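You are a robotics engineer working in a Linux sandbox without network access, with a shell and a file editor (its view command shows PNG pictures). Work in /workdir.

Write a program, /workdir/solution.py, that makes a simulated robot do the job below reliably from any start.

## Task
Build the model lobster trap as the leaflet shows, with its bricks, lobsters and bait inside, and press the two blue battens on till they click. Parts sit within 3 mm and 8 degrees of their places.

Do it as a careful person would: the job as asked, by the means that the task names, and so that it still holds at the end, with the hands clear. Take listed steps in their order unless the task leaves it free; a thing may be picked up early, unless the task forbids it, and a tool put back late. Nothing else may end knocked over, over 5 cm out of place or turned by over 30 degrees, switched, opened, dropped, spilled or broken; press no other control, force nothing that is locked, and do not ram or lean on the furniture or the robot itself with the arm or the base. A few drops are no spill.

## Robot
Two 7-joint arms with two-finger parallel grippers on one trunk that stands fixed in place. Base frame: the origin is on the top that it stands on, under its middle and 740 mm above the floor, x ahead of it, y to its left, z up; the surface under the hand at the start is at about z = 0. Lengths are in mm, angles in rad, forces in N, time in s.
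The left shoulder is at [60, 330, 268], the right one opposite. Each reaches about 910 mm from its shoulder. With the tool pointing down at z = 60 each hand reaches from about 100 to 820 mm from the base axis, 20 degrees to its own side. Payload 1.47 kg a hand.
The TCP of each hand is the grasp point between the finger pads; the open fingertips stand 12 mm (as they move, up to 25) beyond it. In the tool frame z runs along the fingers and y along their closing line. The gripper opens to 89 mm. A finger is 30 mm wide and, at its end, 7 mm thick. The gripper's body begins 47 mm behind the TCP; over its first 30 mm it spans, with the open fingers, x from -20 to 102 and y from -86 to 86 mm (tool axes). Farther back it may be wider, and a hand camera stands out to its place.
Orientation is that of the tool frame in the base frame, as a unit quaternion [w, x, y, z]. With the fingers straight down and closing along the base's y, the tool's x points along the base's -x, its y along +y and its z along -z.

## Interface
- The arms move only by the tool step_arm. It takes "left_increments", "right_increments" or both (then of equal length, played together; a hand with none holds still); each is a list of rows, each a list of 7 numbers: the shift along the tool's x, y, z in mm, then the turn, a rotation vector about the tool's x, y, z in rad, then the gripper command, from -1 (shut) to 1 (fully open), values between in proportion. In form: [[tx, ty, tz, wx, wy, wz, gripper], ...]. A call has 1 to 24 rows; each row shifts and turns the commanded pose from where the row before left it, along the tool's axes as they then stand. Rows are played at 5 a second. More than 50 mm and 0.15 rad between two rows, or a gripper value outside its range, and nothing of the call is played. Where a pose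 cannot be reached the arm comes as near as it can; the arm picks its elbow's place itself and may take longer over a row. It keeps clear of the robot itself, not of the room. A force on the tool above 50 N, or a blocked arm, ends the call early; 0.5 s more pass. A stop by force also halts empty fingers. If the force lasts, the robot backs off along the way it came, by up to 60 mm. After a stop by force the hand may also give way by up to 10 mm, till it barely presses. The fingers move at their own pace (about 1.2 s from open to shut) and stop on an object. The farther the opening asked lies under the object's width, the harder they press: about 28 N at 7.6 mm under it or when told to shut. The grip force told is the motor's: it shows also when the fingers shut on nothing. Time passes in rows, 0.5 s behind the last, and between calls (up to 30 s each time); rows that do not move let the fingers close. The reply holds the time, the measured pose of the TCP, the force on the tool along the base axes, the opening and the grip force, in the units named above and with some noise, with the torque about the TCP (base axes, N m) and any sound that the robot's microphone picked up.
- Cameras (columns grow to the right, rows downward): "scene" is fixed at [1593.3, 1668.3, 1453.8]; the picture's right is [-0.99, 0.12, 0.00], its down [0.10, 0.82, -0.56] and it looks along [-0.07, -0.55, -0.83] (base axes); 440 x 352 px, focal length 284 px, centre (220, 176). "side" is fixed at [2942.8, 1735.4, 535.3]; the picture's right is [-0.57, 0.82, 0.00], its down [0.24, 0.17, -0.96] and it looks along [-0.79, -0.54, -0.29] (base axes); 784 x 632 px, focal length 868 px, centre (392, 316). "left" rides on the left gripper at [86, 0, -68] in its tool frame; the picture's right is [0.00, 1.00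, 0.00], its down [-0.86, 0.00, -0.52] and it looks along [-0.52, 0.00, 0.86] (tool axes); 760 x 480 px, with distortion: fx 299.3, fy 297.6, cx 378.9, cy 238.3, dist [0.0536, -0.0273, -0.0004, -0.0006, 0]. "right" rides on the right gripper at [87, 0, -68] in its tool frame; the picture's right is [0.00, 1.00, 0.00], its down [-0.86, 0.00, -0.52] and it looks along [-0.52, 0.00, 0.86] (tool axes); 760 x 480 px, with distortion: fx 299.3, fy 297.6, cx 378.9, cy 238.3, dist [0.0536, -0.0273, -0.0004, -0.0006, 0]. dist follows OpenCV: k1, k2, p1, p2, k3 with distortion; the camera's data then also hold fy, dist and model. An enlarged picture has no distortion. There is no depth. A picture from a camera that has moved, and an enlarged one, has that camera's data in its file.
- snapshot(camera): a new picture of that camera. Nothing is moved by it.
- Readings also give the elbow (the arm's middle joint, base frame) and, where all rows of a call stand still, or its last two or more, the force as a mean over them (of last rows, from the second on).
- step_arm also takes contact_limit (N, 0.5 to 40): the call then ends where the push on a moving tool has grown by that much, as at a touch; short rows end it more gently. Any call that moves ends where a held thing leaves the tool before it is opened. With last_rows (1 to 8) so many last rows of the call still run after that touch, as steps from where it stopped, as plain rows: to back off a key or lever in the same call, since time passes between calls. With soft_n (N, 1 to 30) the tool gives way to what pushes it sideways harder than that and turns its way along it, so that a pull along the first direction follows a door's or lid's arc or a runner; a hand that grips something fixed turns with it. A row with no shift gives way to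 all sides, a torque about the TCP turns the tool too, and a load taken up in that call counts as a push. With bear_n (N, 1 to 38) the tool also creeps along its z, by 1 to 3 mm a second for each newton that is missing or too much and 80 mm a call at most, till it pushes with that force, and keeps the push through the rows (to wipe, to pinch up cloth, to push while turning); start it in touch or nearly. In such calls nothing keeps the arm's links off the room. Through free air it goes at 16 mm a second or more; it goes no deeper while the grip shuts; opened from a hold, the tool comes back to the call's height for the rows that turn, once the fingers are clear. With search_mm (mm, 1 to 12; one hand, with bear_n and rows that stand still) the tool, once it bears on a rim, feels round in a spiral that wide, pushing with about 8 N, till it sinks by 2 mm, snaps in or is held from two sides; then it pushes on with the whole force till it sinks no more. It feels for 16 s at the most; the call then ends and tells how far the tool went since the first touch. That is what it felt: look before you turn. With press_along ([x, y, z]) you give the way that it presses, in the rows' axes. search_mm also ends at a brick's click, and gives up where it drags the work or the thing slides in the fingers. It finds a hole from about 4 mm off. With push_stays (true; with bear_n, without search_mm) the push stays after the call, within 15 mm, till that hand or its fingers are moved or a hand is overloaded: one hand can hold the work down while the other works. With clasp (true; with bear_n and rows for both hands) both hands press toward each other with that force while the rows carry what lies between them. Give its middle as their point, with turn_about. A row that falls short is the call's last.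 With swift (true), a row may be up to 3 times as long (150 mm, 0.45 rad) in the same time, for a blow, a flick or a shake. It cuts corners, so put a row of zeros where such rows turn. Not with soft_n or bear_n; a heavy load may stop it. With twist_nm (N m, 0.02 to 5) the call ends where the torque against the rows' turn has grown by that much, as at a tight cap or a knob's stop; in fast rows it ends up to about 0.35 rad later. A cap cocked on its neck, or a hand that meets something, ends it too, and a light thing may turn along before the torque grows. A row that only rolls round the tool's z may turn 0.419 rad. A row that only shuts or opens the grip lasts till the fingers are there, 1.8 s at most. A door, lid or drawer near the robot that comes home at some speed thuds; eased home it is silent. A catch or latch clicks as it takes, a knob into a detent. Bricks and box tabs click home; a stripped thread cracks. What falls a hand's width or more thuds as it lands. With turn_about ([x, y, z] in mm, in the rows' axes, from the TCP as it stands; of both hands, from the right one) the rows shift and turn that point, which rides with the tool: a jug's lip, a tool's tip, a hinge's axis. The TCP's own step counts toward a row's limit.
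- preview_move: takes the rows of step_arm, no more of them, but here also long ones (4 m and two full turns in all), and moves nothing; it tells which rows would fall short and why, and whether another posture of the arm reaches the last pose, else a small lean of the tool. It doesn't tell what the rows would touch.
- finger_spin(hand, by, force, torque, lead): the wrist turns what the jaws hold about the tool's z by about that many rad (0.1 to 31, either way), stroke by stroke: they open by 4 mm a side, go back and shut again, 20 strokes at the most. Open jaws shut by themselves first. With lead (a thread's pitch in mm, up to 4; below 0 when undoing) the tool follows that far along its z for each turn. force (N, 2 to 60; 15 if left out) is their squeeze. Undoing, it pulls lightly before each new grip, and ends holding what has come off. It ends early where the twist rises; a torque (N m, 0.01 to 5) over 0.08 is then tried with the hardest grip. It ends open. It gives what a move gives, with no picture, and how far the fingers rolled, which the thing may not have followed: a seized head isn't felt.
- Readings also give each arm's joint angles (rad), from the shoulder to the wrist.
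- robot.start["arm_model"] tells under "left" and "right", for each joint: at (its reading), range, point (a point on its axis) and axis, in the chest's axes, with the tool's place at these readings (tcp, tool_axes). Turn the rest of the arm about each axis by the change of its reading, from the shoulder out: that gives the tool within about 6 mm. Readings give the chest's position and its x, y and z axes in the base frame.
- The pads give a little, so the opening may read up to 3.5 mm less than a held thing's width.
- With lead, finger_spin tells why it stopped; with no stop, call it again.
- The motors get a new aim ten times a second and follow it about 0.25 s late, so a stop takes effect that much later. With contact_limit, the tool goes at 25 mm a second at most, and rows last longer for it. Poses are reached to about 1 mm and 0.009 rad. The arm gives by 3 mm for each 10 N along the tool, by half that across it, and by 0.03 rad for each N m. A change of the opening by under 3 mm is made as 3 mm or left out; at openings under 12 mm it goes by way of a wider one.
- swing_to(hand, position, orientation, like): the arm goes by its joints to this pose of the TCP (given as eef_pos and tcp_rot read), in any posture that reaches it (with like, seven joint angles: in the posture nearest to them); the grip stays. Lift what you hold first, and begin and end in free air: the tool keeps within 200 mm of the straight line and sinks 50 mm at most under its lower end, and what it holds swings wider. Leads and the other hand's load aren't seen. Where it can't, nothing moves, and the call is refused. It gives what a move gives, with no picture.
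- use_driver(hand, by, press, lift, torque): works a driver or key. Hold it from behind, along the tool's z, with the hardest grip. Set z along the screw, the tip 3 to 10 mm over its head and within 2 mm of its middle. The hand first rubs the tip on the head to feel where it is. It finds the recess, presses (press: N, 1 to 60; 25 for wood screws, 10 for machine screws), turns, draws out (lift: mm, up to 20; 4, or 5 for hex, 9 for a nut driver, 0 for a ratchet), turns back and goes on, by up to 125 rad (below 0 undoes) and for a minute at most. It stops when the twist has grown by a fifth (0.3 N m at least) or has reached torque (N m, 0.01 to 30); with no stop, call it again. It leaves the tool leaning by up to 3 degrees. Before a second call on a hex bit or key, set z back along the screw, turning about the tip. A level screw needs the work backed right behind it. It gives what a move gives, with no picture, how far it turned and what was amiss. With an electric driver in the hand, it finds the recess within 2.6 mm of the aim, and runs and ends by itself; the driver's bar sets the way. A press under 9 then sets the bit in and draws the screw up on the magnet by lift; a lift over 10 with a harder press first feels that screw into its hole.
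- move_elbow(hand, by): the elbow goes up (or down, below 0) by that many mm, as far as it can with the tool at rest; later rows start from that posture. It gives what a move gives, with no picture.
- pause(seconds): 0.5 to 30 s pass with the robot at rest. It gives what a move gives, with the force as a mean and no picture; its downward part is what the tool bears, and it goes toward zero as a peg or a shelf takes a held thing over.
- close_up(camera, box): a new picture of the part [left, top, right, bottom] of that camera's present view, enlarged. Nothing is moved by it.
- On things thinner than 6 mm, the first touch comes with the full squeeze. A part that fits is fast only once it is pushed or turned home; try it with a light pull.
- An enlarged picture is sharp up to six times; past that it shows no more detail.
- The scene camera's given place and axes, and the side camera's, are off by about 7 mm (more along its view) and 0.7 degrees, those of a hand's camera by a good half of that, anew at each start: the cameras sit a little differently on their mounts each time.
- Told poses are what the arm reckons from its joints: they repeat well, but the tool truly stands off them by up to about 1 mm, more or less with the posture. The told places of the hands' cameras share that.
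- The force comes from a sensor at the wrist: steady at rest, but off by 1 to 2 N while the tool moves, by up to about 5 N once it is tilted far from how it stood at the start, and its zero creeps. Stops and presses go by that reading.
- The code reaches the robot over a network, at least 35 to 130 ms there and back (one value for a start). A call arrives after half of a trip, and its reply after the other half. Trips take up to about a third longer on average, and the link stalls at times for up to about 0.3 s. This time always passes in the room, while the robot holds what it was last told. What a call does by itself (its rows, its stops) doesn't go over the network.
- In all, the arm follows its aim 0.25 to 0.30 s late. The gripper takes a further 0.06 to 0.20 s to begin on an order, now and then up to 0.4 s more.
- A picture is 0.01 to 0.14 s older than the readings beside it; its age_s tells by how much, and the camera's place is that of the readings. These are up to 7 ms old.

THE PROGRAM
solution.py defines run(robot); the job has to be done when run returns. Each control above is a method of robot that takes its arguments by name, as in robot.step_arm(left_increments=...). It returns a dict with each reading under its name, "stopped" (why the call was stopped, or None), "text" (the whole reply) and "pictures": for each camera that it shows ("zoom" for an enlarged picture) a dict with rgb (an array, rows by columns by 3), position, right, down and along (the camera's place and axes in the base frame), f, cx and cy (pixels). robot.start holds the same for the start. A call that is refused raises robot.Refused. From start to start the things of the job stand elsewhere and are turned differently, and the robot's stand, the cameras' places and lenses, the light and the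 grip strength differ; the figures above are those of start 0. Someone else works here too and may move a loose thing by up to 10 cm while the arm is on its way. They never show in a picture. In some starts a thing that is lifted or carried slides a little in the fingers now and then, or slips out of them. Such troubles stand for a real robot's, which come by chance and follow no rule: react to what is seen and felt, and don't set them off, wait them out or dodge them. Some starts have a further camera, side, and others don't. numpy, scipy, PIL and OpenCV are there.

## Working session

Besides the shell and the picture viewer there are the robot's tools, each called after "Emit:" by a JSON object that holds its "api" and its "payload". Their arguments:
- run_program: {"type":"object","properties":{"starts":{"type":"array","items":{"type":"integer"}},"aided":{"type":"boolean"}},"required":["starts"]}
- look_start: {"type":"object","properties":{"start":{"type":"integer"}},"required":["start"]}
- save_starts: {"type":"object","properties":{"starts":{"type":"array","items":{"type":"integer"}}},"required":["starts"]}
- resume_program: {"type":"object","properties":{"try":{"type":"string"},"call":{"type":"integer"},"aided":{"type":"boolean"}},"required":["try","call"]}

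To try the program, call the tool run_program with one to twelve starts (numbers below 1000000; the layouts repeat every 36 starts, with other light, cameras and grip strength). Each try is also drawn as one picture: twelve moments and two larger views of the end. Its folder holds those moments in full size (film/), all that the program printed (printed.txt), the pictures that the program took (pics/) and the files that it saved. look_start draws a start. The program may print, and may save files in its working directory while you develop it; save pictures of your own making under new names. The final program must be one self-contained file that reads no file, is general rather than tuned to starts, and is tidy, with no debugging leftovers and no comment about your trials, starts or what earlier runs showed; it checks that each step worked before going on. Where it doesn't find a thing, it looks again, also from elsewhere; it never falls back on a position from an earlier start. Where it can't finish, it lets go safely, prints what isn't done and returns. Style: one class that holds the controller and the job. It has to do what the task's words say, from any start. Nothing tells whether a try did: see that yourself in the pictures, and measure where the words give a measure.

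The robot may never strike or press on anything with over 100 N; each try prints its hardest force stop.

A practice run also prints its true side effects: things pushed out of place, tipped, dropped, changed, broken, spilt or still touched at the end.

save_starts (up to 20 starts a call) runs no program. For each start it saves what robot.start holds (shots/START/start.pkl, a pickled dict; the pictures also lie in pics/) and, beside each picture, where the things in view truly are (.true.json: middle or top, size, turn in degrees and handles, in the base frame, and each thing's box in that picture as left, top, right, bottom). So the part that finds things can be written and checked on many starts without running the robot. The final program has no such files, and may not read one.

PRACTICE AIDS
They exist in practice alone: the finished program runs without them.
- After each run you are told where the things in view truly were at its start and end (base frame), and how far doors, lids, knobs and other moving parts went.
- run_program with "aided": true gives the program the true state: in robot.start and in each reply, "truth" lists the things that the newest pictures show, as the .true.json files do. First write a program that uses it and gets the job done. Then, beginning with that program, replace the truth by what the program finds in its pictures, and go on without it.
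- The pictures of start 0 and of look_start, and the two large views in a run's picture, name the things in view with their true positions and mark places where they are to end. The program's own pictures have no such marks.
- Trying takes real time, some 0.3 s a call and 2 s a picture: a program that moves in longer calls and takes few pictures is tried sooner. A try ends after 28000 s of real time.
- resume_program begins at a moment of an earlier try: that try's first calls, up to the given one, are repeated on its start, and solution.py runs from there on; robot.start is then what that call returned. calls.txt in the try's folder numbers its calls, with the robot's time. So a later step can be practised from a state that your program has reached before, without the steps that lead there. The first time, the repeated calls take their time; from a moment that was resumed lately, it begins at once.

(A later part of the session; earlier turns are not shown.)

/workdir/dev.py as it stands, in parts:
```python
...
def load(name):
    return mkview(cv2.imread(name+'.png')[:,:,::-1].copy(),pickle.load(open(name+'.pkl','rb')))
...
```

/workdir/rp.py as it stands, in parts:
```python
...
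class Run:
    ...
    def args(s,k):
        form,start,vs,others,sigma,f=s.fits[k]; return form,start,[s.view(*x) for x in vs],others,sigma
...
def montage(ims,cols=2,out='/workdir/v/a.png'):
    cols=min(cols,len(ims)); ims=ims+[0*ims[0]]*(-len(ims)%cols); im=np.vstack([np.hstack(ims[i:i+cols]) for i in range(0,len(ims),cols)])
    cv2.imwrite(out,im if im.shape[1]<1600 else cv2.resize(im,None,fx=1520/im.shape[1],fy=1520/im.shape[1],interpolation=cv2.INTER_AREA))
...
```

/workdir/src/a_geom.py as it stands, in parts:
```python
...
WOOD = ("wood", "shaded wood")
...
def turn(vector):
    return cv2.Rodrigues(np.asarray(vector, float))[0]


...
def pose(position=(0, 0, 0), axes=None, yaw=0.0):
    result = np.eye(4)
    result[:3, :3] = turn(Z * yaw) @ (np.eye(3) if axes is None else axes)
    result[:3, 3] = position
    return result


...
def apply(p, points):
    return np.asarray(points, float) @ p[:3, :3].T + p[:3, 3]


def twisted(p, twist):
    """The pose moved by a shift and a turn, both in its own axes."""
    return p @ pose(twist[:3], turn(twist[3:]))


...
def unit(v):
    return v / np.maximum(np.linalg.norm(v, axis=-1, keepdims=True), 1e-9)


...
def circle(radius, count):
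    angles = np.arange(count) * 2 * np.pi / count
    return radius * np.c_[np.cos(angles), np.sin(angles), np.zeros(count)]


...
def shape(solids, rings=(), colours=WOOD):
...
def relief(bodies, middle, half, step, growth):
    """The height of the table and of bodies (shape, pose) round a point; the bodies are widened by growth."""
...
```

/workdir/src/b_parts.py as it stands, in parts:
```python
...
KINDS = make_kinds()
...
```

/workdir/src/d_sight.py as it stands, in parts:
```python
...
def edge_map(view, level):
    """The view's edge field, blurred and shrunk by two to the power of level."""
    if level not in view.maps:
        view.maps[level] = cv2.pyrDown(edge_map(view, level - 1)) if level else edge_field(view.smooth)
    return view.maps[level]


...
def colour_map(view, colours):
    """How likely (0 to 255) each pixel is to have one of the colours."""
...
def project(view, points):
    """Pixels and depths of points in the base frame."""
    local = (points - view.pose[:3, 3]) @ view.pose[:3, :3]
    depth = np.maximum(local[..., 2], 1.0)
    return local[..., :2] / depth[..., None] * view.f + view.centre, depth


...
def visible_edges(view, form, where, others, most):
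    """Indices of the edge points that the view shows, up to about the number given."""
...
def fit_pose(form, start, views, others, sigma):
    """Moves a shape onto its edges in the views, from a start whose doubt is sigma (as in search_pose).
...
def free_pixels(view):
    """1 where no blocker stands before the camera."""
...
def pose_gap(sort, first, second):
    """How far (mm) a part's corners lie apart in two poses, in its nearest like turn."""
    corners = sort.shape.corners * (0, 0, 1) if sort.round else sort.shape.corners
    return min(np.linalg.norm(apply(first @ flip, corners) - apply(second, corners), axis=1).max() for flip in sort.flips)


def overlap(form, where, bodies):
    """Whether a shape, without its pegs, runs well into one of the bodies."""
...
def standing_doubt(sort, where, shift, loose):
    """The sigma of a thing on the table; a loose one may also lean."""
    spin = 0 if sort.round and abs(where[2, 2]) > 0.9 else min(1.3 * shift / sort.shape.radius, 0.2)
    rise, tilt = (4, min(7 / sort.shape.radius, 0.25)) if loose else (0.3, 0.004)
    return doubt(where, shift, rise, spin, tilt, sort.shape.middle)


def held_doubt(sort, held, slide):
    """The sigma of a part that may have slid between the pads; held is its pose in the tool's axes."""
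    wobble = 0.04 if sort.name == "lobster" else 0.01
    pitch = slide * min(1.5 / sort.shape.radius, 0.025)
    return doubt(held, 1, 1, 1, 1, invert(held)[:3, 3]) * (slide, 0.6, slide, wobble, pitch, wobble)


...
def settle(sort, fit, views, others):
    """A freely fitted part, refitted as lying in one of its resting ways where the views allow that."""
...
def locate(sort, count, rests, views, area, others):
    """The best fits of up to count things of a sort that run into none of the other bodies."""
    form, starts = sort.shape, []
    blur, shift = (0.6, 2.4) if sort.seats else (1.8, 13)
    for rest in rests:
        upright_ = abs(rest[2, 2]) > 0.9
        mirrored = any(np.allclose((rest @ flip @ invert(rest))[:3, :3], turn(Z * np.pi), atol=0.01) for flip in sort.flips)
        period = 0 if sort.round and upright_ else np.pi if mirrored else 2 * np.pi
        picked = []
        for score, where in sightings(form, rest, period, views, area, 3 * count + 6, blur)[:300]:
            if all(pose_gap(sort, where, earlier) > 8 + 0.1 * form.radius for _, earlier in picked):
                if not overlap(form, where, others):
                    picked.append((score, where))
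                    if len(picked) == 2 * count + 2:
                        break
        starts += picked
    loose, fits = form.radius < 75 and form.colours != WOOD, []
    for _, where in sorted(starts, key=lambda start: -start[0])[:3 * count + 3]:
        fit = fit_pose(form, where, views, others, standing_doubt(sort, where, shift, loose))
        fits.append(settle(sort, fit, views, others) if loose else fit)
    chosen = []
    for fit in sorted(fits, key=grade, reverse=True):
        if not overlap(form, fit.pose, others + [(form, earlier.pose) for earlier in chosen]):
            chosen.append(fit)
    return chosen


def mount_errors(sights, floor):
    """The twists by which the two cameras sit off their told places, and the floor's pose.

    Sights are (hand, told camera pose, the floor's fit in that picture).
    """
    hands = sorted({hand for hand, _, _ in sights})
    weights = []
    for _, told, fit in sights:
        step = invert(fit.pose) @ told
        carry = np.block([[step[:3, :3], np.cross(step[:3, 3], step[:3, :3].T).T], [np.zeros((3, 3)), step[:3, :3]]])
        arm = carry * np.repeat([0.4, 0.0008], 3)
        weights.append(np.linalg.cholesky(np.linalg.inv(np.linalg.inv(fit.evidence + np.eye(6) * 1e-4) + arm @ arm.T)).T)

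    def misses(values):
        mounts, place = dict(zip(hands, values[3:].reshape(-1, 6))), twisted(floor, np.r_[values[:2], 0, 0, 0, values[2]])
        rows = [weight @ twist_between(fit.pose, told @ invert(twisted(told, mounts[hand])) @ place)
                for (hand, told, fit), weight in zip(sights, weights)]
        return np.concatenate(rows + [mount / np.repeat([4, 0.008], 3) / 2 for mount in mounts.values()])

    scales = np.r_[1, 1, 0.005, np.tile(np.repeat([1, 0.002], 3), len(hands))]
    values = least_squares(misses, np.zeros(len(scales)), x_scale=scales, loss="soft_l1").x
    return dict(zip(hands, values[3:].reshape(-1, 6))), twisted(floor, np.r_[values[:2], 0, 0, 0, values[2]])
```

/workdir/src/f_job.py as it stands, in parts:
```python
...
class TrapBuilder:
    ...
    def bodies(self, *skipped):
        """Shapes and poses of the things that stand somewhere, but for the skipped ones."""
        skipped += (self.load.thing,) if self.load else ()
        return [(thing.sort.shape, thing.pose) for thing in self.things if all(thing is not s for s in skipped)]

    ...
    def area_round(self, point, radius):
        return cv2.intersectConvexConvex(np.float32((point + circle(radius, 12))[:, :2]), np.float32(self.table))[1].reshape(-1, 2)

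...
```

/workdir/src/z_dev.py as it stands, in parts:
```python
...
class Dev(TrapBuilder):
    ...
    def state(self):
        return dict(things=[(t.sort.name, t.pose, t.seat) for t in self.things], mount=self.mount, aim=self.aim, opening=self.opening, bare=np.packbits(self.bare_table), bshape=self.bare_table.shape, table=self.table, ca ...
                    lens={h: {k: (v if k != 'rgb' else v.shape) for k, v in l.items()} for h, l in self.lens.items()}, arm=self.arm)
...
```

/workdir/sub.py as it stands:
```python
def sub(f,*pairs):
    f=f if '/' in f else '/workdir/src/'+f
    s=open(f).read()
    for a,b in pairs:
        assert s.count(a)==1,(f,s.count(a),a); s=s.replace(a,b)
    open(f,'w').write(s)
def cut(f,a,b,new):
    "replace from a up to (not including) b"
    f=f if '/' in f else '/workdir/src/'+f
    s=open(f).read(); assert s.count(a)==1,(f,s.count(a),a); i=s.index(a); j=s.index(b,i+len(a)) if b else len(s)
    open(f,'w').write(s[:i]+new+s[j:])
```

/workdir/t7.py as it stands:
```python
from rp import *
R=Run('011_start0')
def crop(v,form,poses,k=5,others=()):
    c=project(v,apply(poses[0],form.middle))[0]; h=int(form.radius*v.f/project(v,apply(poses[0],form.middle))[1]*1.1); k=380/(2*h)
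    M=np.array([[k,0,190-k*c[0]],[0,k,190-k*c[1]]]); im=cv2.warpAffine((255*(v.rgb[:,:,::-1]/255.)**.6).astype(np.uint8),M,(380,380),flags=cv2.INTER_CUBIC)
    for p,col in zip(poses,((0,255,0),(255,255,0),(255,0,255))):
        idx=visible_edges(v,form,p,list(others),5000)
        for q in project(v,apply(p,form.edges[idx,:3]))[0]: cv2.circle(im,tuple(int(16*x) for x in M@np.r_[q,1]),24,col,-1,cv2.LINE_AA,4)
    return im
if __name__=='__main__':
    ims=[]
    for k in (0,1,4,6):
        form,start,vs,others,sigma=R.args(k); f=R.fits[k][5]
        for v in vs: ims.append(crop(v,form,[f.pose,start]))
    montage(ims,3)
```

View /workdir/v/a.png

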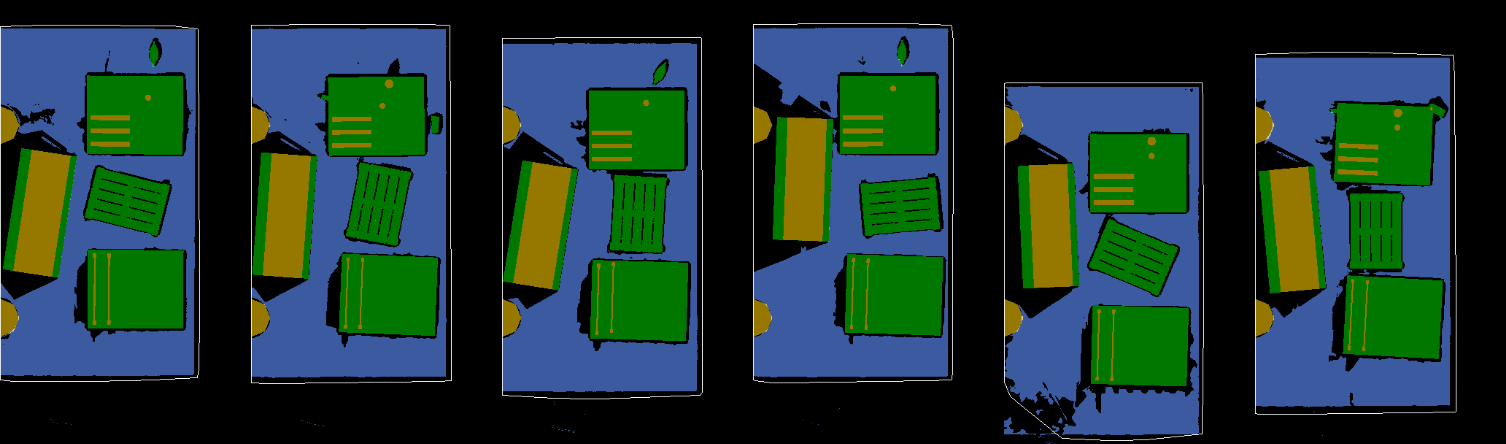

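```bash
cd /workdir && grep "net frame \[" runs/012_start11/log.txt | grep "#" | cut -c1-100 | head -8; python - <<'E'
from t7 import *
R=Run('012_start11')
ks=[k for k,f in enumerate(R.fits) if len(f[0].solids)==6 and len(f[2])==2][:3]
ims=[]
for k in ks[1:3]:
    form,start,vs,others,sigma=R.args(k)
    for v in vs: ims.append(crop(v,form,[R.fits[k][5].pose]))
montage(ims,4)
E
```

```text
121 291 54 497     #45 net frame [44, 45, 46] sh 0.68 ti 0.62 n 1008 d [-0.11 -0.2  -0.47] deg [ 0.0
257 542 70 936    #119 net frame [95] sh 0.95 ti 0.88 n 194 d [-0.5   0.25 -0.02] deg [-0.02 -0.01 -
259 544 70 939    #120 net frame [96] sh 0.93 ti 0.87 n 196 d [ 0.08 -0.29 -0.01] deg [-0.02  0.    
266 555 70 964    #123 net frame [97, 98] sh 0.76 ti 0.86 n 654 d [ 0.16 -0.5   0.01] deg [-0.15 -0.
266 555 71 964    #124 net frame [97, 98] sh 0.76 ti 0.86 n 654 d [ 0.2  -0.52 -0.04] deg [-0.12 -0.
269 561 71 978    #126 net frame [99, 100] sh 0.67 ti 0.71 n 642 d [-0.21 -0.15 -0.26] deg [-0.04 -0
269 561 71 978    #127 net frame [99, 100] sh 0.68 ti 0.71 n 642 d [-0.23 -0.16 -0.27] deg [-0.04 -0
275 568 71 994    #130 net frame [101, 102] sh 0.70 ti 0.74 n 645 d [ 0.2  -0.7  -0.16] deg [ 0.14 -
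```

View /workdir/v/a.png

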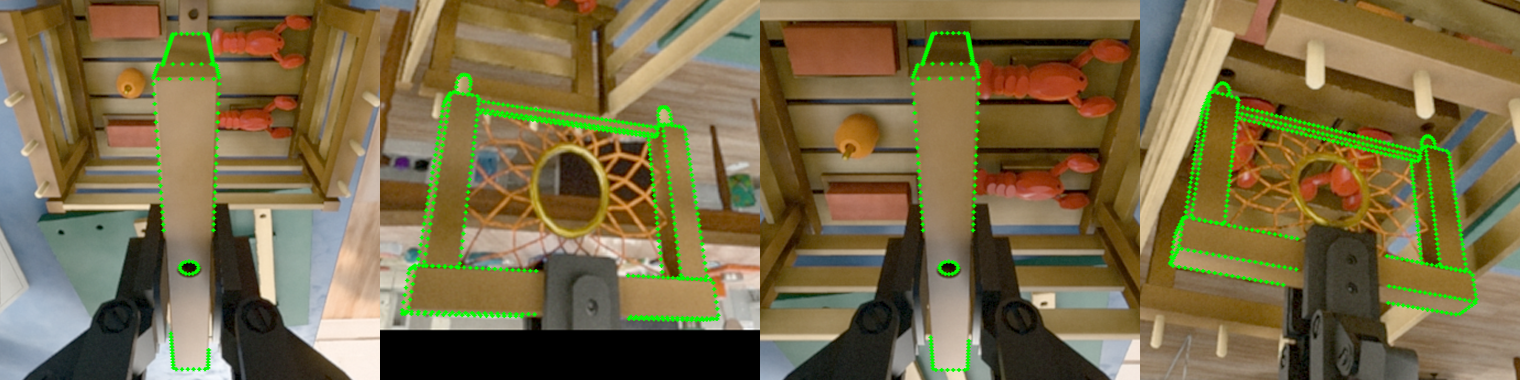

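```bash
cd /workdir && cat sub.py && python - <<'E'
from sub import *
s=open('src/d_sight.py').read()
i=s.index('    loose, fits = form.radius < 75'); j=s.index('def mount_errors')
new='''    loose, fits = form.radius < 75 and form.colours != WOOD, []
    for _, where in sorted(starts, key=lambda start: -start[0])[:3 * count + 3]:
        fit = fit_pose(form, where, views, others, standing_doubt(sort, where, shift, loose))
        fits.append(settle(sort, fit, views, others) if loose else fit)
    return best_apart(form, fits, others)


def best_apart(form, fits, others):
    """The fits that run neither into the other bodies nor into better fits, the best first."""
    chosen = []
    for fit in sorted(fits, key=grade, reverse=True):
        if not overlap(form, fit.pose, others + [(form, earlier.pose) for earlier in chosen]):
            chosen.append(fit)
    return chosen


# ---------------------------------------------------------------- finding a part that has fallen

def unexplained(view, form, others):
    """A view's edge field and the share of a shape's colour, ever more shrunk, without what other bodies account for."""
    kept, shaded = np.ones((2, *view.smooth.shape[:2]), np.float32)
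    for body, where, _ in others:
        index = visible_edges(view, body, where, [each for each in others if each[1] is not where], 3000)
        pixels, depth = project(view, apply(where, body.edges[index, :3]))
        for pixel, radius in zip(np.rint(pixels).astype(int).tolist(), 2.2 * view.f / depth):
            cv2.circle(kept, pixel, int(radius + 0.5), 0, -1)
        for part in body.solids if set(body.colours) & set(form.colours) else ():
            pixels, depth = project(view, apply(where, part.corners))
            if depth.min() > 20:
                cv2.fillConvexPoly(shaded, cv2.convexHull(pixels.astype(np.int32)), 0.5)
    maps = [np.dstack([edge_map(view, 0) * kept[..., None], colour_map(view, form.colours) * shaded / 255])]
    maps[0] *= free_pixels(view)[..., None]
    for _ in range(5):
        maps.append(cv2.pyrDown(maps[-1]))
    return maps


def spread_of(form):
    """How far (mm) a shape's points move for a turn of one radian about each of its axes."""
    spread = form.edges[:, :3].var(0)
    return np.sqrt(spread.sum() - spread)


def spun(axes, vectors):
    return axes @ Rotation.from_rotvec(vectors).as_matrix().astype(np.float32)


def come_to_rest(form, places, axes, ground, rng):
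    """Lets copies of a shape tip over on a height map, their middles above the places. Gives middles and axes."""
    points = np.vstack([rng.permutation(form.corners)[:16], rng.permutation(form.edges[:, :3])[:int(form.radius / 3) + 16]])
    points, spread, rows = np.float32(points - form.middle), spread_of(form), np.arange(len(axes))
    offsets, heights = np.float32((places - ground.corner) / ground.step + 0.5), np.float32(ground.heights)
    lowest_z, lowest_axes = np.full(len(axes), np.inf), axes.copy()
    for step in 0.6 * spread.mean() * 0.7 ** np.arange(12):
        x, y, z = (axes[:, k] @ points.T for k in range(3))
        needed = heights[np.int32(x / ground.step + offsets[:, :1]), np.int32(y / ground.step + offsets[:, 1:])] - z
        support = needed.argmax(1)
        lower = needed[rows, support] < lowest_z
        lowest_z[lower], lowest_axes[lower] = needed[rows, support][lower], axes[lower]
        axes = spun(axes, step * unit(np.cross(points[support], axes[:, 2]) / spread) / np.maximum(spread, step))
    return np.float32(np.c_[places, lowest_z]), lowest_axes


def rough_scores(form, middles, axes, views, maps, blur, most):
    """How well many poses of a shape agree with what is unexplained in the views; blur is in mm."""
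    rng = np.random.default_rng(most)
    edges, inner = np.float32(rng.permutation(form.edges)[:most]), rng.permutation(form.inner)[:most // 4]
    points = np.float32(np.vstack([edges[:, :3], edges[:, :3] + edges[:, 3:6], inner]) - form.middle)
    edge, tint, edge_count, count = 0, 0, 0.1 * most, len(edges)
    for view, levels in zip(views, maps):
        eyes = ((np.float32(view.pose[:3, 3]) - middles)[:, None] @ axes)[:, 0]
        first, second = (eyes @ edges[:, k:k + 3].T > (points[:count] * edges[:, k:k + 3]).sum(1) for k in (6, 9))
        facing = np.where(edges[:, 12] > 0, first | second, first ^ second)
        back = np.float32(view.pose[:3, :3].T) @ axes
        x, y, z = (back[:, k] @ points.T - (back[:, k] * eyes).sum(1, keepdims=True) for k in range(3))
        x, y = x / z, y / z
        dx, dy = (each[:, count:2 * count] - each[:, :count] for each in (x, y))
        shrink = 2 ** int(np.clip(np.rint(np.log2(blur * view.f / np.median(z[:, 0]))), 0, 5))
        columns, rows = (np.delete(each, np.s_[count:2 * count], 1) * float(view.f / shrink) + float(centre / shrink)
                         for each, centre in zip((x, y), view.centre))
        field = cv2.remap(levels[shrink.bit_length() - 1], columns, rows, cv2.INTER_LINEAR)
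        along = (field[:, :count, 0] * (dy * dy - dx * dx) - 2 * field[:, :count, 1] * dx * dy) / (dx * dx + dy * dy + 1e-12)
        edge, edge_count, tint = edge + (along * facing).sum(1), edge_count + facing.sum(1), tint + field[:, count:, 2].mean(1)
    return edge / edge_count + 0.3 * tint / len(views)


def locate_fallen(sort, views, area, others):
    """The best fits of a part that lies in any way on the table or on the other bodies."""
    form, rng = sort.shape, np.random.default_rng(0)
    low, high = area.min(0), area.max(0)
    ground = relief([each[:2] for each in others], (low + high) / 2, (high - low).max() / 2 + form.radius + 9, 3, 1.5)
    maps, found = [unexplained(view, form, others) for view in views], []
    for _ in range(int(np.prod(high - low) / 25000) + 1):
        axes = np.float32(Rotation.from_quat(rng.normal(size=(12000, 4))).as_matrix())
        middles, axes = come_to_rest(form, rng.uniform(low, high, (len(axes), 2)), axes, ground, rng)
        best = np.argsort(-rough_scores(form, middles, axes, views, maps, 5, 48))[:100]
        found.append((middles[best], axes[best]))
    middles, axes = map(np.concatenate, zip(*found))
    for kept, tries, step in ((400, 30, 5), (150, 60, 3.5), (80, 100, 2.2), (50, 100, 1.4), (40, 100, 0.9)):
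        draws = np.float32(rng.normal(size=(2, len(axes) * tries // 4 * 0 + min(len(axes), 12000 // tries) * tries, 3))) * step
        raise NotImplementedError


'''
open('/tmp/new.txt','w').write(new)
E
```

```text
def sub(f,*pairs):
    f=f if '/' in f else '/workdir/src/'+f
    s=open(f).read()
    for a,b in pairs:
        assert s.count(a)==1,(f,s.count(a),a); s=s.replace(a,b)
    open(f,'w').write(s)
def cut(f,a,b,new):
    "replace from a up to (not including) b"
    f=f if '/' in f else '/workdir/src/'+f
    s=open(f).read(); assert s.count(a)==1,(f,s.count(a),a); i=s.index(a); j=s.index(b,i+len(a)) if b else len(s)
    open(f,'w').write(s[:i]+new+s[j:])
```

```bash
cd /workdir && grep -c "locate_fallen" src/d_sight.py; python - <<'E'
from sub import *
new=open('/tmp/new.txt').read()
new=new[:new.index('    middles, axes = map(np.concatenate')]+'''    middles, axes = map(np.concatenate, zip(*found))
    for kept, step in ((400, 5), (200, 4), (100, 3), (50, 2), (30, 1.3), (20, 0.8)):
        parents = np.repeat(np.arange(kept) % len(axes), 12000 // kept)
        shifts, turns = np.float32(rng.normal(size=(2, len(parents), 3)) * step * rng.random((len(parents), 1)))
        middles, axes = middles[parents] + shifts, spun(axes[parents], turns / np.maximum(spread_of(form), 2 * step))
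        scores = rough_scores(form, middles, axes, views, maps, 0.8 * step, 160).reshape(kept, -1)
        best = (scores.argmax(1) + np.arange(kept) * scores.shape[1])[np.argsort(-scores.max(1))]
        middles, axes = middles[best], axes[best]
    starts = []
    for middle, turned in zip(middles, map(upright, axes)):
        where = pose(middle - turned @ form.middle, turned)
        if all(pose_gap(sort, where, earlier) > 4 for earlier in starts):
            starts.append(where)
    fits = [fit_pose(form, where, views, others, free_doubt(form, where, 2)) for where in starts[:8]]
    return best_apart(form, [settle(sort, fit, views, others) for fit in fits], others)


'''
new=new.replace('''    middles, axes = map(np.concatenate, zip(*found))''','''XX''') if 0 else new
new=new.replace('''        best = np.argsort(-rough_scores(form, middles, axes, views, maps, 5, 48))[:100]
        found.append((middles[best], axes[best]))
    middles, axes = map(np.concatenate, zip(*found))
''','''        found.append((rough_scores(form, middles, axes, views, maps, 5, 48), middles, axes))
    scores, middles, axes = map(np.concatenate, zip(*found))
    middles, axes = (each[np.argsort(-scores)] for each in (middles, axes))
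''').replace('np.arange(kept) % len(axes)','np.arange(kept)')
cut('d_sight.py','    loose, fits = form.radius < 75','def mount_errors',new)
sub('d_sight.py',('def held_doubt(','''def free_doubt(form, where, shift):
    """The sigma of a shape whose points may be off by about a distance in any way."""
    sigma = np.diag(np.r_[np.full(3, shift), np.minimum(shift / spread_of(form), 0.25)])
    sigma[:3, 3:] = np.cross(form.middle, sigma[3:, 3:]).T
    return sigma


def held_doubt('''))
E
cat > t_fall.py <<'E'
"t_fall.py RUN name x y views.. : offline test of the fallen-part finder"
from t7 import *
def test(run,name,point,ns,state=None):
    R=Run(run); st=state or max(int(f.split('state')[-1][:-4]) for f in glob.glob(R.dir+'/state*.pkl')); b=R.state(st)
    d=pickle.load(open(R.dir+'/state%d.pkl'%st,'rb'))
    vs=[R.view(n) for n in ns]
    for v in vs: v.pose=twisted(v.told,b.mount[v.hand]); v.cast=d['cast'][v.hand]
    others=[(f,w,0) for f,w in b.bodies()]; t=time.process_time()
    fits=locate_fallen(KINDS[name],vs,b.area_round(np.r_[point,0],260),others)
    print(run,name,'%.1fs'%(time.process_time()-t),[('%.2f/%.2f'%(f.share,f.tint),apply(f.pose,KINDS[name].shape.middle).round(),f.pose[:3,2].round(2)) for f in fits[:3]])
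    return [crop(v,KINDS[name].shape,[fits[0].pose]) for v in vs[:2]] if fits else []
if __name__=='__main__':
    montage(test('012_start1','side panel',(387,-245),(103,104,105))+test('012_start6','bead',(506,45),(46,47,49)),4)
E
python t_fall.py
```

```text
0
012_start1 side panel 9.5s [('0.76/0.70', array([ 344., -262.,   17.]), array([-0.96,  0.06, -0.27]))]
012_start6 bead 6.9s [('0.37/0.71', array([534.,  51.,  18.]), array([ 0.29, -0.84, -0.46]))]
```

View /workdir/v/a.png

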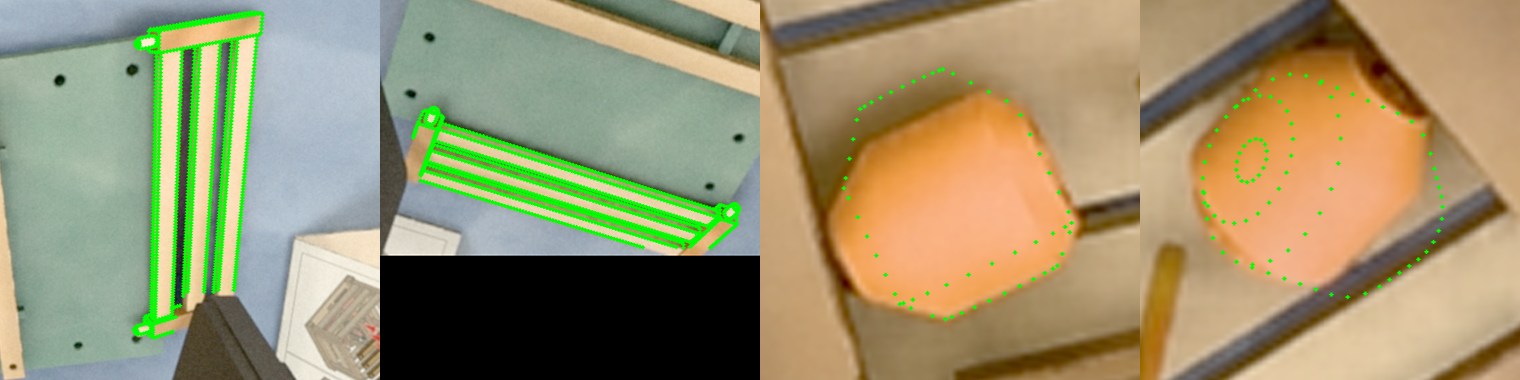

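```bash
cd /workdir && cat > t10.py <<'E'
from t7 import *
R=Run('012_start6'); st=max(int(f.split('state')[-1][:-4]) for f in glob.glob(R.dir+'/state*.pkl')); b=R.state(st); d=pickle.load(open(R.dir+'/state%d.pkl'%st,'rb'))
vs=[R.view(n) for n in (46,47,49)]
for v in vs: v.pose=twisted(v.told,b.mount[v.hand]); v.cast=d['cast'][v.hand]; print(v.hand,v.f,v.pose[:3,3])
others=[(f,w,0) for f,w in b.bodies()]; form=KINDS['bead'].shape; print(len(form.edges),form.edges[:,12].sum())
maps=[unexplained(v,form,others) for v in vs]
res=[]
for yaw in np.arange(12)*np.pi/6:
    A=turn(Z*yaw)@turn(Y*np.pi/2); w=pose(np.array([534,54,17.3])-A@form.middle,A)
    f=fit_pose(form,w,vs,others,free_doubt(form,w,2)); res.append(f)
    m=np.float32(apply(f.pose,form.middle))[None]; a=np.float32(f.pose[:3,:3])[None]
    print('%.0f %.2f %.2f'%(np.degrees(yaw),f.share,f.tint),m[0],f.pose[:3,2],[rough_scores(form,m,a,vs,maps,bl,n)[0].round(2) for bl,n in ((5,48),(3,160),(1.6,160),(.7,160),(.7,500))])
f=max(res,key=grade); montage([crop(v,form,[f.pose]) for v in vs],3)
E
python t10.py
```

```text
left 431.4 [543.27 -84.3  272.93]
left 424.1 [627.18 171.63 273.55]
right 424.1 [630.63 -61.11 277.88]
416 104.0
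0 0.72 0.70 [534.23  54.43  16.62] [ 0.96  0.28 -0.01] [np.float64(0.35), np.float64(0.37), np.float64(0.45), np.float64(0.5), np.float64(0.53)]
30 0.72 0.70 [534.16  54.43  16.63] [ 0.95  0.32 -0.02] [np.float64(0.35), np.float64(0.37), np.float64(0.45), np.float64(0.49), np.float64(0.53)]
60 0.37 0.74 [534.61  53.03  17.27] [0.46 0.86 0.23] [np.float64(0.33), np.float64(0.38), np.float64(0.42), np.float64(0.44), np.float64(0.45)]
90 0.26 0.78 [536.34  52.8   16.15] [-0.15  0.99  0.04] [np.float64(0.35), np.float64(0.34), np.float64(0.37), np.float64(0.39), np.float64(0.42)]
120 0.29 0.74 [533.49  53.94  17.01] [-0.63  0.77  0.07] [np.float64(0.38), np.float64(0.38), np.float64(0.38), np.float64(0.36), np.float64(0.43)]
150 0.39 0.74 [533.4   53.17  16.59] [-0.92  0.39  0.05] [np.float64(0.3), np.float64(0.37), np.float64(0.41), np.float64(0.43), np.float64(0.47)]
180 0.30 0.74 [534.71  53.68  17.15] [-0.96 -0.01  0.3 ] [np.float64(0.29), np.float64(0.38), np.float64(0.41), np.float64(0.43), np.float64(0.39)]
210 0.47 0.71 [533.59  54.04  16.81] [-0.91 -0.39  0.1 ] [np.float64(0.27), np.float64(0.36), np.float64(0.43), np.float64(0.46), np.float64(0.45)]
240 0.36 0.75 [534.52  51.41  16.46] [-0.44 -0.89 -0.1 ] [np.float64(0.36), np.float64(0.4), np.float64(0.44), np.float64(0.45), np.float64(0.47)]
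270 0.40 0.72 [533.31  52.12  16.82] [ 0.23 -0.97  0.02] [np.float64(0.38), np.float64(0.39), np.float64(0.44), np.float64(0.48), np.float64(0.52)]
300 0.29 0.73 [533.77  53.17  16.28] [ 0.54 -0.84 -0.04] [np.float64(0.37), np.float64(0.38), np.float64(0.39), np.float64(0.38), np.float64(0.42)]
330 0.41 0.70 [534.4   54.98  18.01] [ 0.9  -0.43  0.01] [np.float64(0.35), np.float64(0.41), np.float64(0.47), np.float64(0.5), np.float64(0.48)]
```

View /workdir/v/a.png

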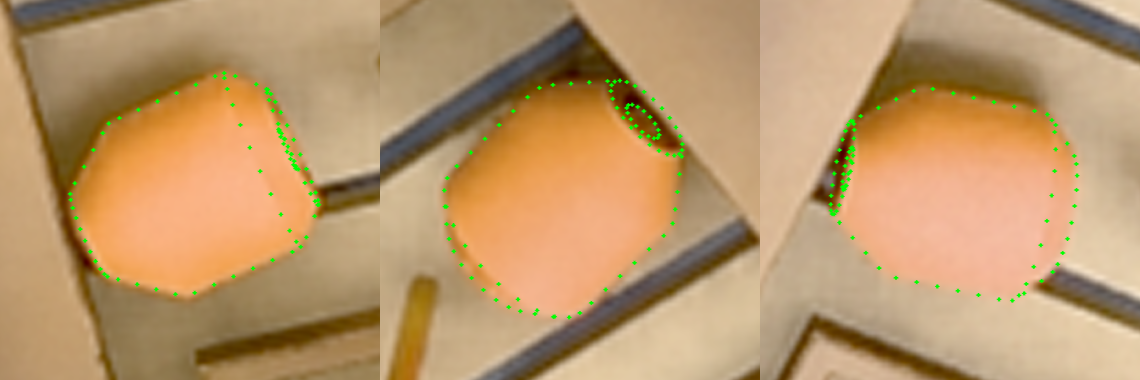

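```bash
cd /workdir && python - <<'E'
from sub import *
cut('d_sight.py','def locate_fallen(','def mount_errors','''def locate_fallen(sort, views, area, others):
    """The best fits of a part that lies in any way on the table or on the other bodies."""
    form, rng, count = sort.shape, np.random.default_rng(0), 12000
    low, high, blur = area.min(0), area.max(0), min(5, form.radius / 10)
    ground = relief([each[:2] for each in others], (low + high) / 2, (high - low).max() / 2 + form.radius + 30, 3, 1.5)
    maps = [unexplained(view, form, others) for view in views]

    def dropped(places):
        return come_to_rest(form, places, np.float32(Rotation.from_quat(rng.normal(size=(len(places), 4))).as_matrix()),
                            ground, rng)

    def ranked(batches, blur_, most):
        order = np.argsort(-np.concatenate([rough_scores(form, *batch, views, maps, blur_, most) for batch in batches]))
        return [np.concatenate(each)[order[:2000]] for each in zip(*batches)]

    middles, axes = ranked([dropped(rng.uniform(low, high, (count, 2))) for _ in range(int(np.prod(high - low) / 3e4) + 1)], 5, 48)
    middles, axes = ranked([(middles, axes), dropped(middles[np.arange(count) % 60, :2] + rng.uniform(-4, 4, (count, 2)))], blur, 240)
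    for kept, step in ((400, blur), (200, 0.7 * blur), (100, 0.5 * blur), (60, 0.3 * blur), (40, 0.2 * blur)):
        parents = np.repeat(np.arange(kept), count // 2 // kept)
        shifts, turns = np.float32(rng.normal(size=(2, len(parents), 3)) * step * rng.random((len(parents), 1)))
        middles, axes = middles[parents] + shifts, spun(axes[parents], turns / spread_of(form))
        scores = rough_scores(form, middles, axes, views, maps, 0.7 * step, 240).reshape(kept, -1)
        best = (scores.argmax(1) + np.arange(kept) * scores.shape[1])[np.argsort(-scores.max(1))]
        middles, axes = middles[best], axes[best]
    starts = []
    for middle, turned in zip(middles, map(upright, axes)):
        where = pose(middle - turned @ form.middle, turned)
        if all(pose_gap(sort, where, earlier) > 5 for earlier in starts):
            starts.append(where)
    fits = [fit_pose(form, where, views, others, free_doubt(form, where, 2)) for where in starts[:10]]
    return best_apart(form, [settle(sort, fit, views, others) for fit in sorted(fits, key=grade)[-3:]], others)


''')
E
python t_fall.py
```

```text
012_start1 side panel 7.7s [('0.76/0.70', array([ 344., -262.,   17.]), array([-0.96,  0.06, -0.27]))]
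012_start6 bead 5.8s []
```

```bash
cd /workdir && cat > t10.py <<'E'
from t7 import *
import rp
R=Run('012_start6'); st=max(int(f.split('state')[-1][:-4]) for f in glob.glob(R.dir+'/state*.pkl')); b=R.state(st); d=pickle.load(open(R.dir+'/state%d.pkl'%st,'rb'))
vs=[R.view(n) for n in (46,47,49)]
for v in vs: v.pose=twisted(v.told,b.mount[v.hand]); v.cast=d['cast'][v.hand]
others=[(f,w,0) for f,w in b.bodies()]; form=KINDS['bead'].shape
F=rp.fit_pose; RS=rp.rough_scores
def fp(form,w,*a):
    f=F(form,w,*a); print('%.2f %.2f'%(f.share,f.tint),apply(w,form.middle),w[:3,2],apply(f.pose,form.middle),f.pose[:3,2],overlap(form,f.pose,others)); return f
def rs(form,m,a,*r):
    s=RS(form,m,a,*r); k=s.argmax(); print(len(m),r[-2:],s[k].round(2),m[k],a[k][:,2]); return s
rp.fit_pose=fp; rp.rough_scores=rs
rp.locate_fallen(KINDS['bead'],vs,b.area_round(np.r_[506,45,0],260),others)
E
python t10.py | tail -24
```

```text
12000 (5, 48) 0.33 [532.13  53.34  15.4 ] [ 0.98 -0.14  0.12]
12000 (5, 48) 0.36 [532.58  51.04  16.48] [-0.4  -0.91 -0.02]
12000 (5, 48) 0.4 [534.65  52.24  16.13] [ 0.49 -0.79 -0.36]
12000 (5, 48) 0.34 [534.35  59.29  19.72] [0.04 0.39 0.92]
12000 (5, 48) 0.35 [532.92  53.28  16.73] [-0.92  0.37 -0.07]
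12000 (5, 48) 0.33 [531.24  53.23  16.  ] [-0.91 -0.15 -0.37]
12000 (5, 48) 0.33 [530.77  48.23  16.59] [ 0.09 -0.99  0.07]
12000 (5, 48) 0.37 [532.9  56.8  17.1] [-0.42  0.46 -0.78]
12000 (5, 48) 0.34 [533.02  56.99  14.36] [ 0.52  0.85 -0.06]
2000 (np.float64(2.2), 240) 0.43 [534.65  52.24  16.13] [ 0.49 -0.79 -0.36]
12000 (np.float64(2.2), 240) 0.5 [534.06  53.37  16.23] [ 0.2  -0.92 -0.35]
6000 (np.float64(1.54), 240) 0.58 [533.11  51.86  14.56] [ 0.26 -0.88 -0.39]
6000 (np.float64(1.0779999999999998), 240) 0.58 [533.35  52.16  14.95] [ 0.25 -0.89 -0.39]
6000 (np.float64(0.77), 240) 0.62 [532.38  52.56  13.88] [ 0.29 -0.87 -0.4 ]
6000 (np.float64(0.46199999999999997), 240) 0.63 [533.18  52.62  14.05] [ 0.24 -0.88 -0.41]
6000 (np.float64(0.308), 240) 0.63 [532.95  52.61  14.22] [ 0.25 -0.88 -0.41]
0.40 0.74 [532.95  52.61  14.22] [ 0.25 -0.88 -0.41] [532.87  52.66  14.32] [ 0.25 -0.85 -0.46] True
```

```bash
cd /workdir && python - <<'E'
from sub import *
sub('d_sight.py',
('''    maps = [np.dstack([edge_map(view, 0) * kept[..., None], colour_map(view, form.colours) * shaded / 255])]
    maps[0] *= free_pixels(view)[..., None]
''','''    colour = colour_map(view, form.colours) * shaded * free_pixels(view) / 255
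    maps = [np.dstack([edge_map(view, 0) * (kept * cv2.dilate(colour, np.ones((5, 5))))[..., None], colour])]
'''),
('''    def ranked(batches, blur_, most):
        order = np.argsort(-np.concatenate([rough_scores(form, *batch, views, maps, blur_, most) for batch in batches]))
        return [np.concatenate(each)[order[:2000]] for each in zip(*batches)]
''','''    def ranked(batches, blur_, most):
        """The best of each set of like poses."""
        order = np.argsort(-np.concatenate([rough_scores(form, *batch, views, maps, blur_, most) for batch in batches]))
        places, turned = (np.concatenate(each)[order[:count]] for each in zip(*batches))
        keys = np.rint(np.c_[places / (4 * blur), 3 * turned[..., 2], 3 * turned[..., 0] * (not sort.round)])
        best = np.sort(np.unique(keys, axis=0, return_index=True)[1])[:2000]
        return places[best], turned[best]
'''),
('''        parents = np.repeat(np.arange(kept), count // 2 // kept)
''','''        parents = np.arange(count // 2) % min(kept, len(axes))
'''),
('''        middles, axes = middles[parents] + shifts, spun(axes[parents], turns / spread_of(form))
        scores = rough_scores(form, middles, axes, views, maps, 0.7 * step, 240).reshape(kept, -1)
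        best = (scores.argmax(1) + np.arange(kept) * scores.shape[1])[np.argsort(-scores.max(1))]
        middles, axes = middles[best], axes[best]
''','''        middles, axes = ranked([(middles[parents] + shifts, spun(axes[parents], turns / spread_of(form)))], 0.7 * step, 240)
'''),
('for middle, turned in zip(middles, map(upright, axes)):','for middle, turned in zip(middles[:60], map(upright, axes)):'))
E
python t10.py | tail -17; python t_fall.py
```

```text
12000 (5, 48) 0.32 [533.02  56.99  14.36] [ 0.52  0.85 -0.06]
2000 (np.float64(2.2), 240) 0.37 [532.92  53.28  16.73] [-0.92  0.37 -0.07]
12000 (np.float64(2.2), 240) 0.45 [532.02  55.1   16.94] [-0.29  0.86  0.42]
6000 (np.float64(1.54), 240) 0.52 [531.73  55.79  16.46] [-0.32  0.85  0.41]
6000 (np.float64(1.0779999999999998), 240) 0.52 [531.62  55.96  16.53] [-0.32  0.85  0.42]
6000 (np.float64(0.77), 240) 0.56 [531.59  55.96  16.54] [-0.32  0.85  0.42]
6000 (np.float64(0.46199999999999997), 240) 0.56 [531.59  55.81  16.41] [-0.32  0.85  0.42]
6000 (np.float64(0.308), 240) 0.57 [531.65  55.46  16.54] [-0.31  0.86  0.42]
0.24 0.75 [531.65  55.46  16.54] [-0.31  0.86  0.42] [531.75  53.38  15.1 ] [-0.25  0.82  0.51] True
0.40 0.73 [532.43  56.15  15.68] [ 0.31 -0.85 -0.42] [532.88  52.94  14.53] [ 0.26 -0.83 -0.49] True
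0.72 0.70 [533.88  54.71  15.54] [0.97 0.23 0.  ] [534.14  54.53  16.33] [ 0.95  0.3  -0.01] False
0.40 0.72 [532.64  55.55  14.83] [ 0.88 -0.43 -0.19] [534.04  54.1   14.97] [ 0.99 -0.1  -0.08] True
0.37 0.73 [531.76  52.27  17.23] [-0.87  0.45  0.21] [533.45  54.39  16.93] [-0.92  0.18  0.34] False
0.30 0.76 [531.59  57.91  12.59] [-0.42  0.81  0.41] [532.03  55.42  12.37] [-0.47  0.73  0.49] True
0.31 0.74 [533.14  54.82  18.99] [-0.51  0.77  0.39] [533.94  54.98  17.21] [-0.64  0.68  0.35] False
0.34 0.75 [531.59  57.33  11.87] [ 0.15 -0.91 -0.38] [532.77  54.11  12.18] [ 0.24 -0.85 -0.47] True
0.35 0.74 [534.04  54.1   12.  ] [ 0.99 -0.1  -0.  ] [533.55  55.44  12.01] [ 1. -0.  0.] True
012_start1 side panel 9.8s [('0.76/0.70', array([ 344., -262.,   17.]), array([-0.96,  0.06, -0.27]))]
012_start6 bead 7.3s [('0.72/0.70', array([534.,  55.,  16.]), array([ 0.95,  0.3 , -0.01]))]
```

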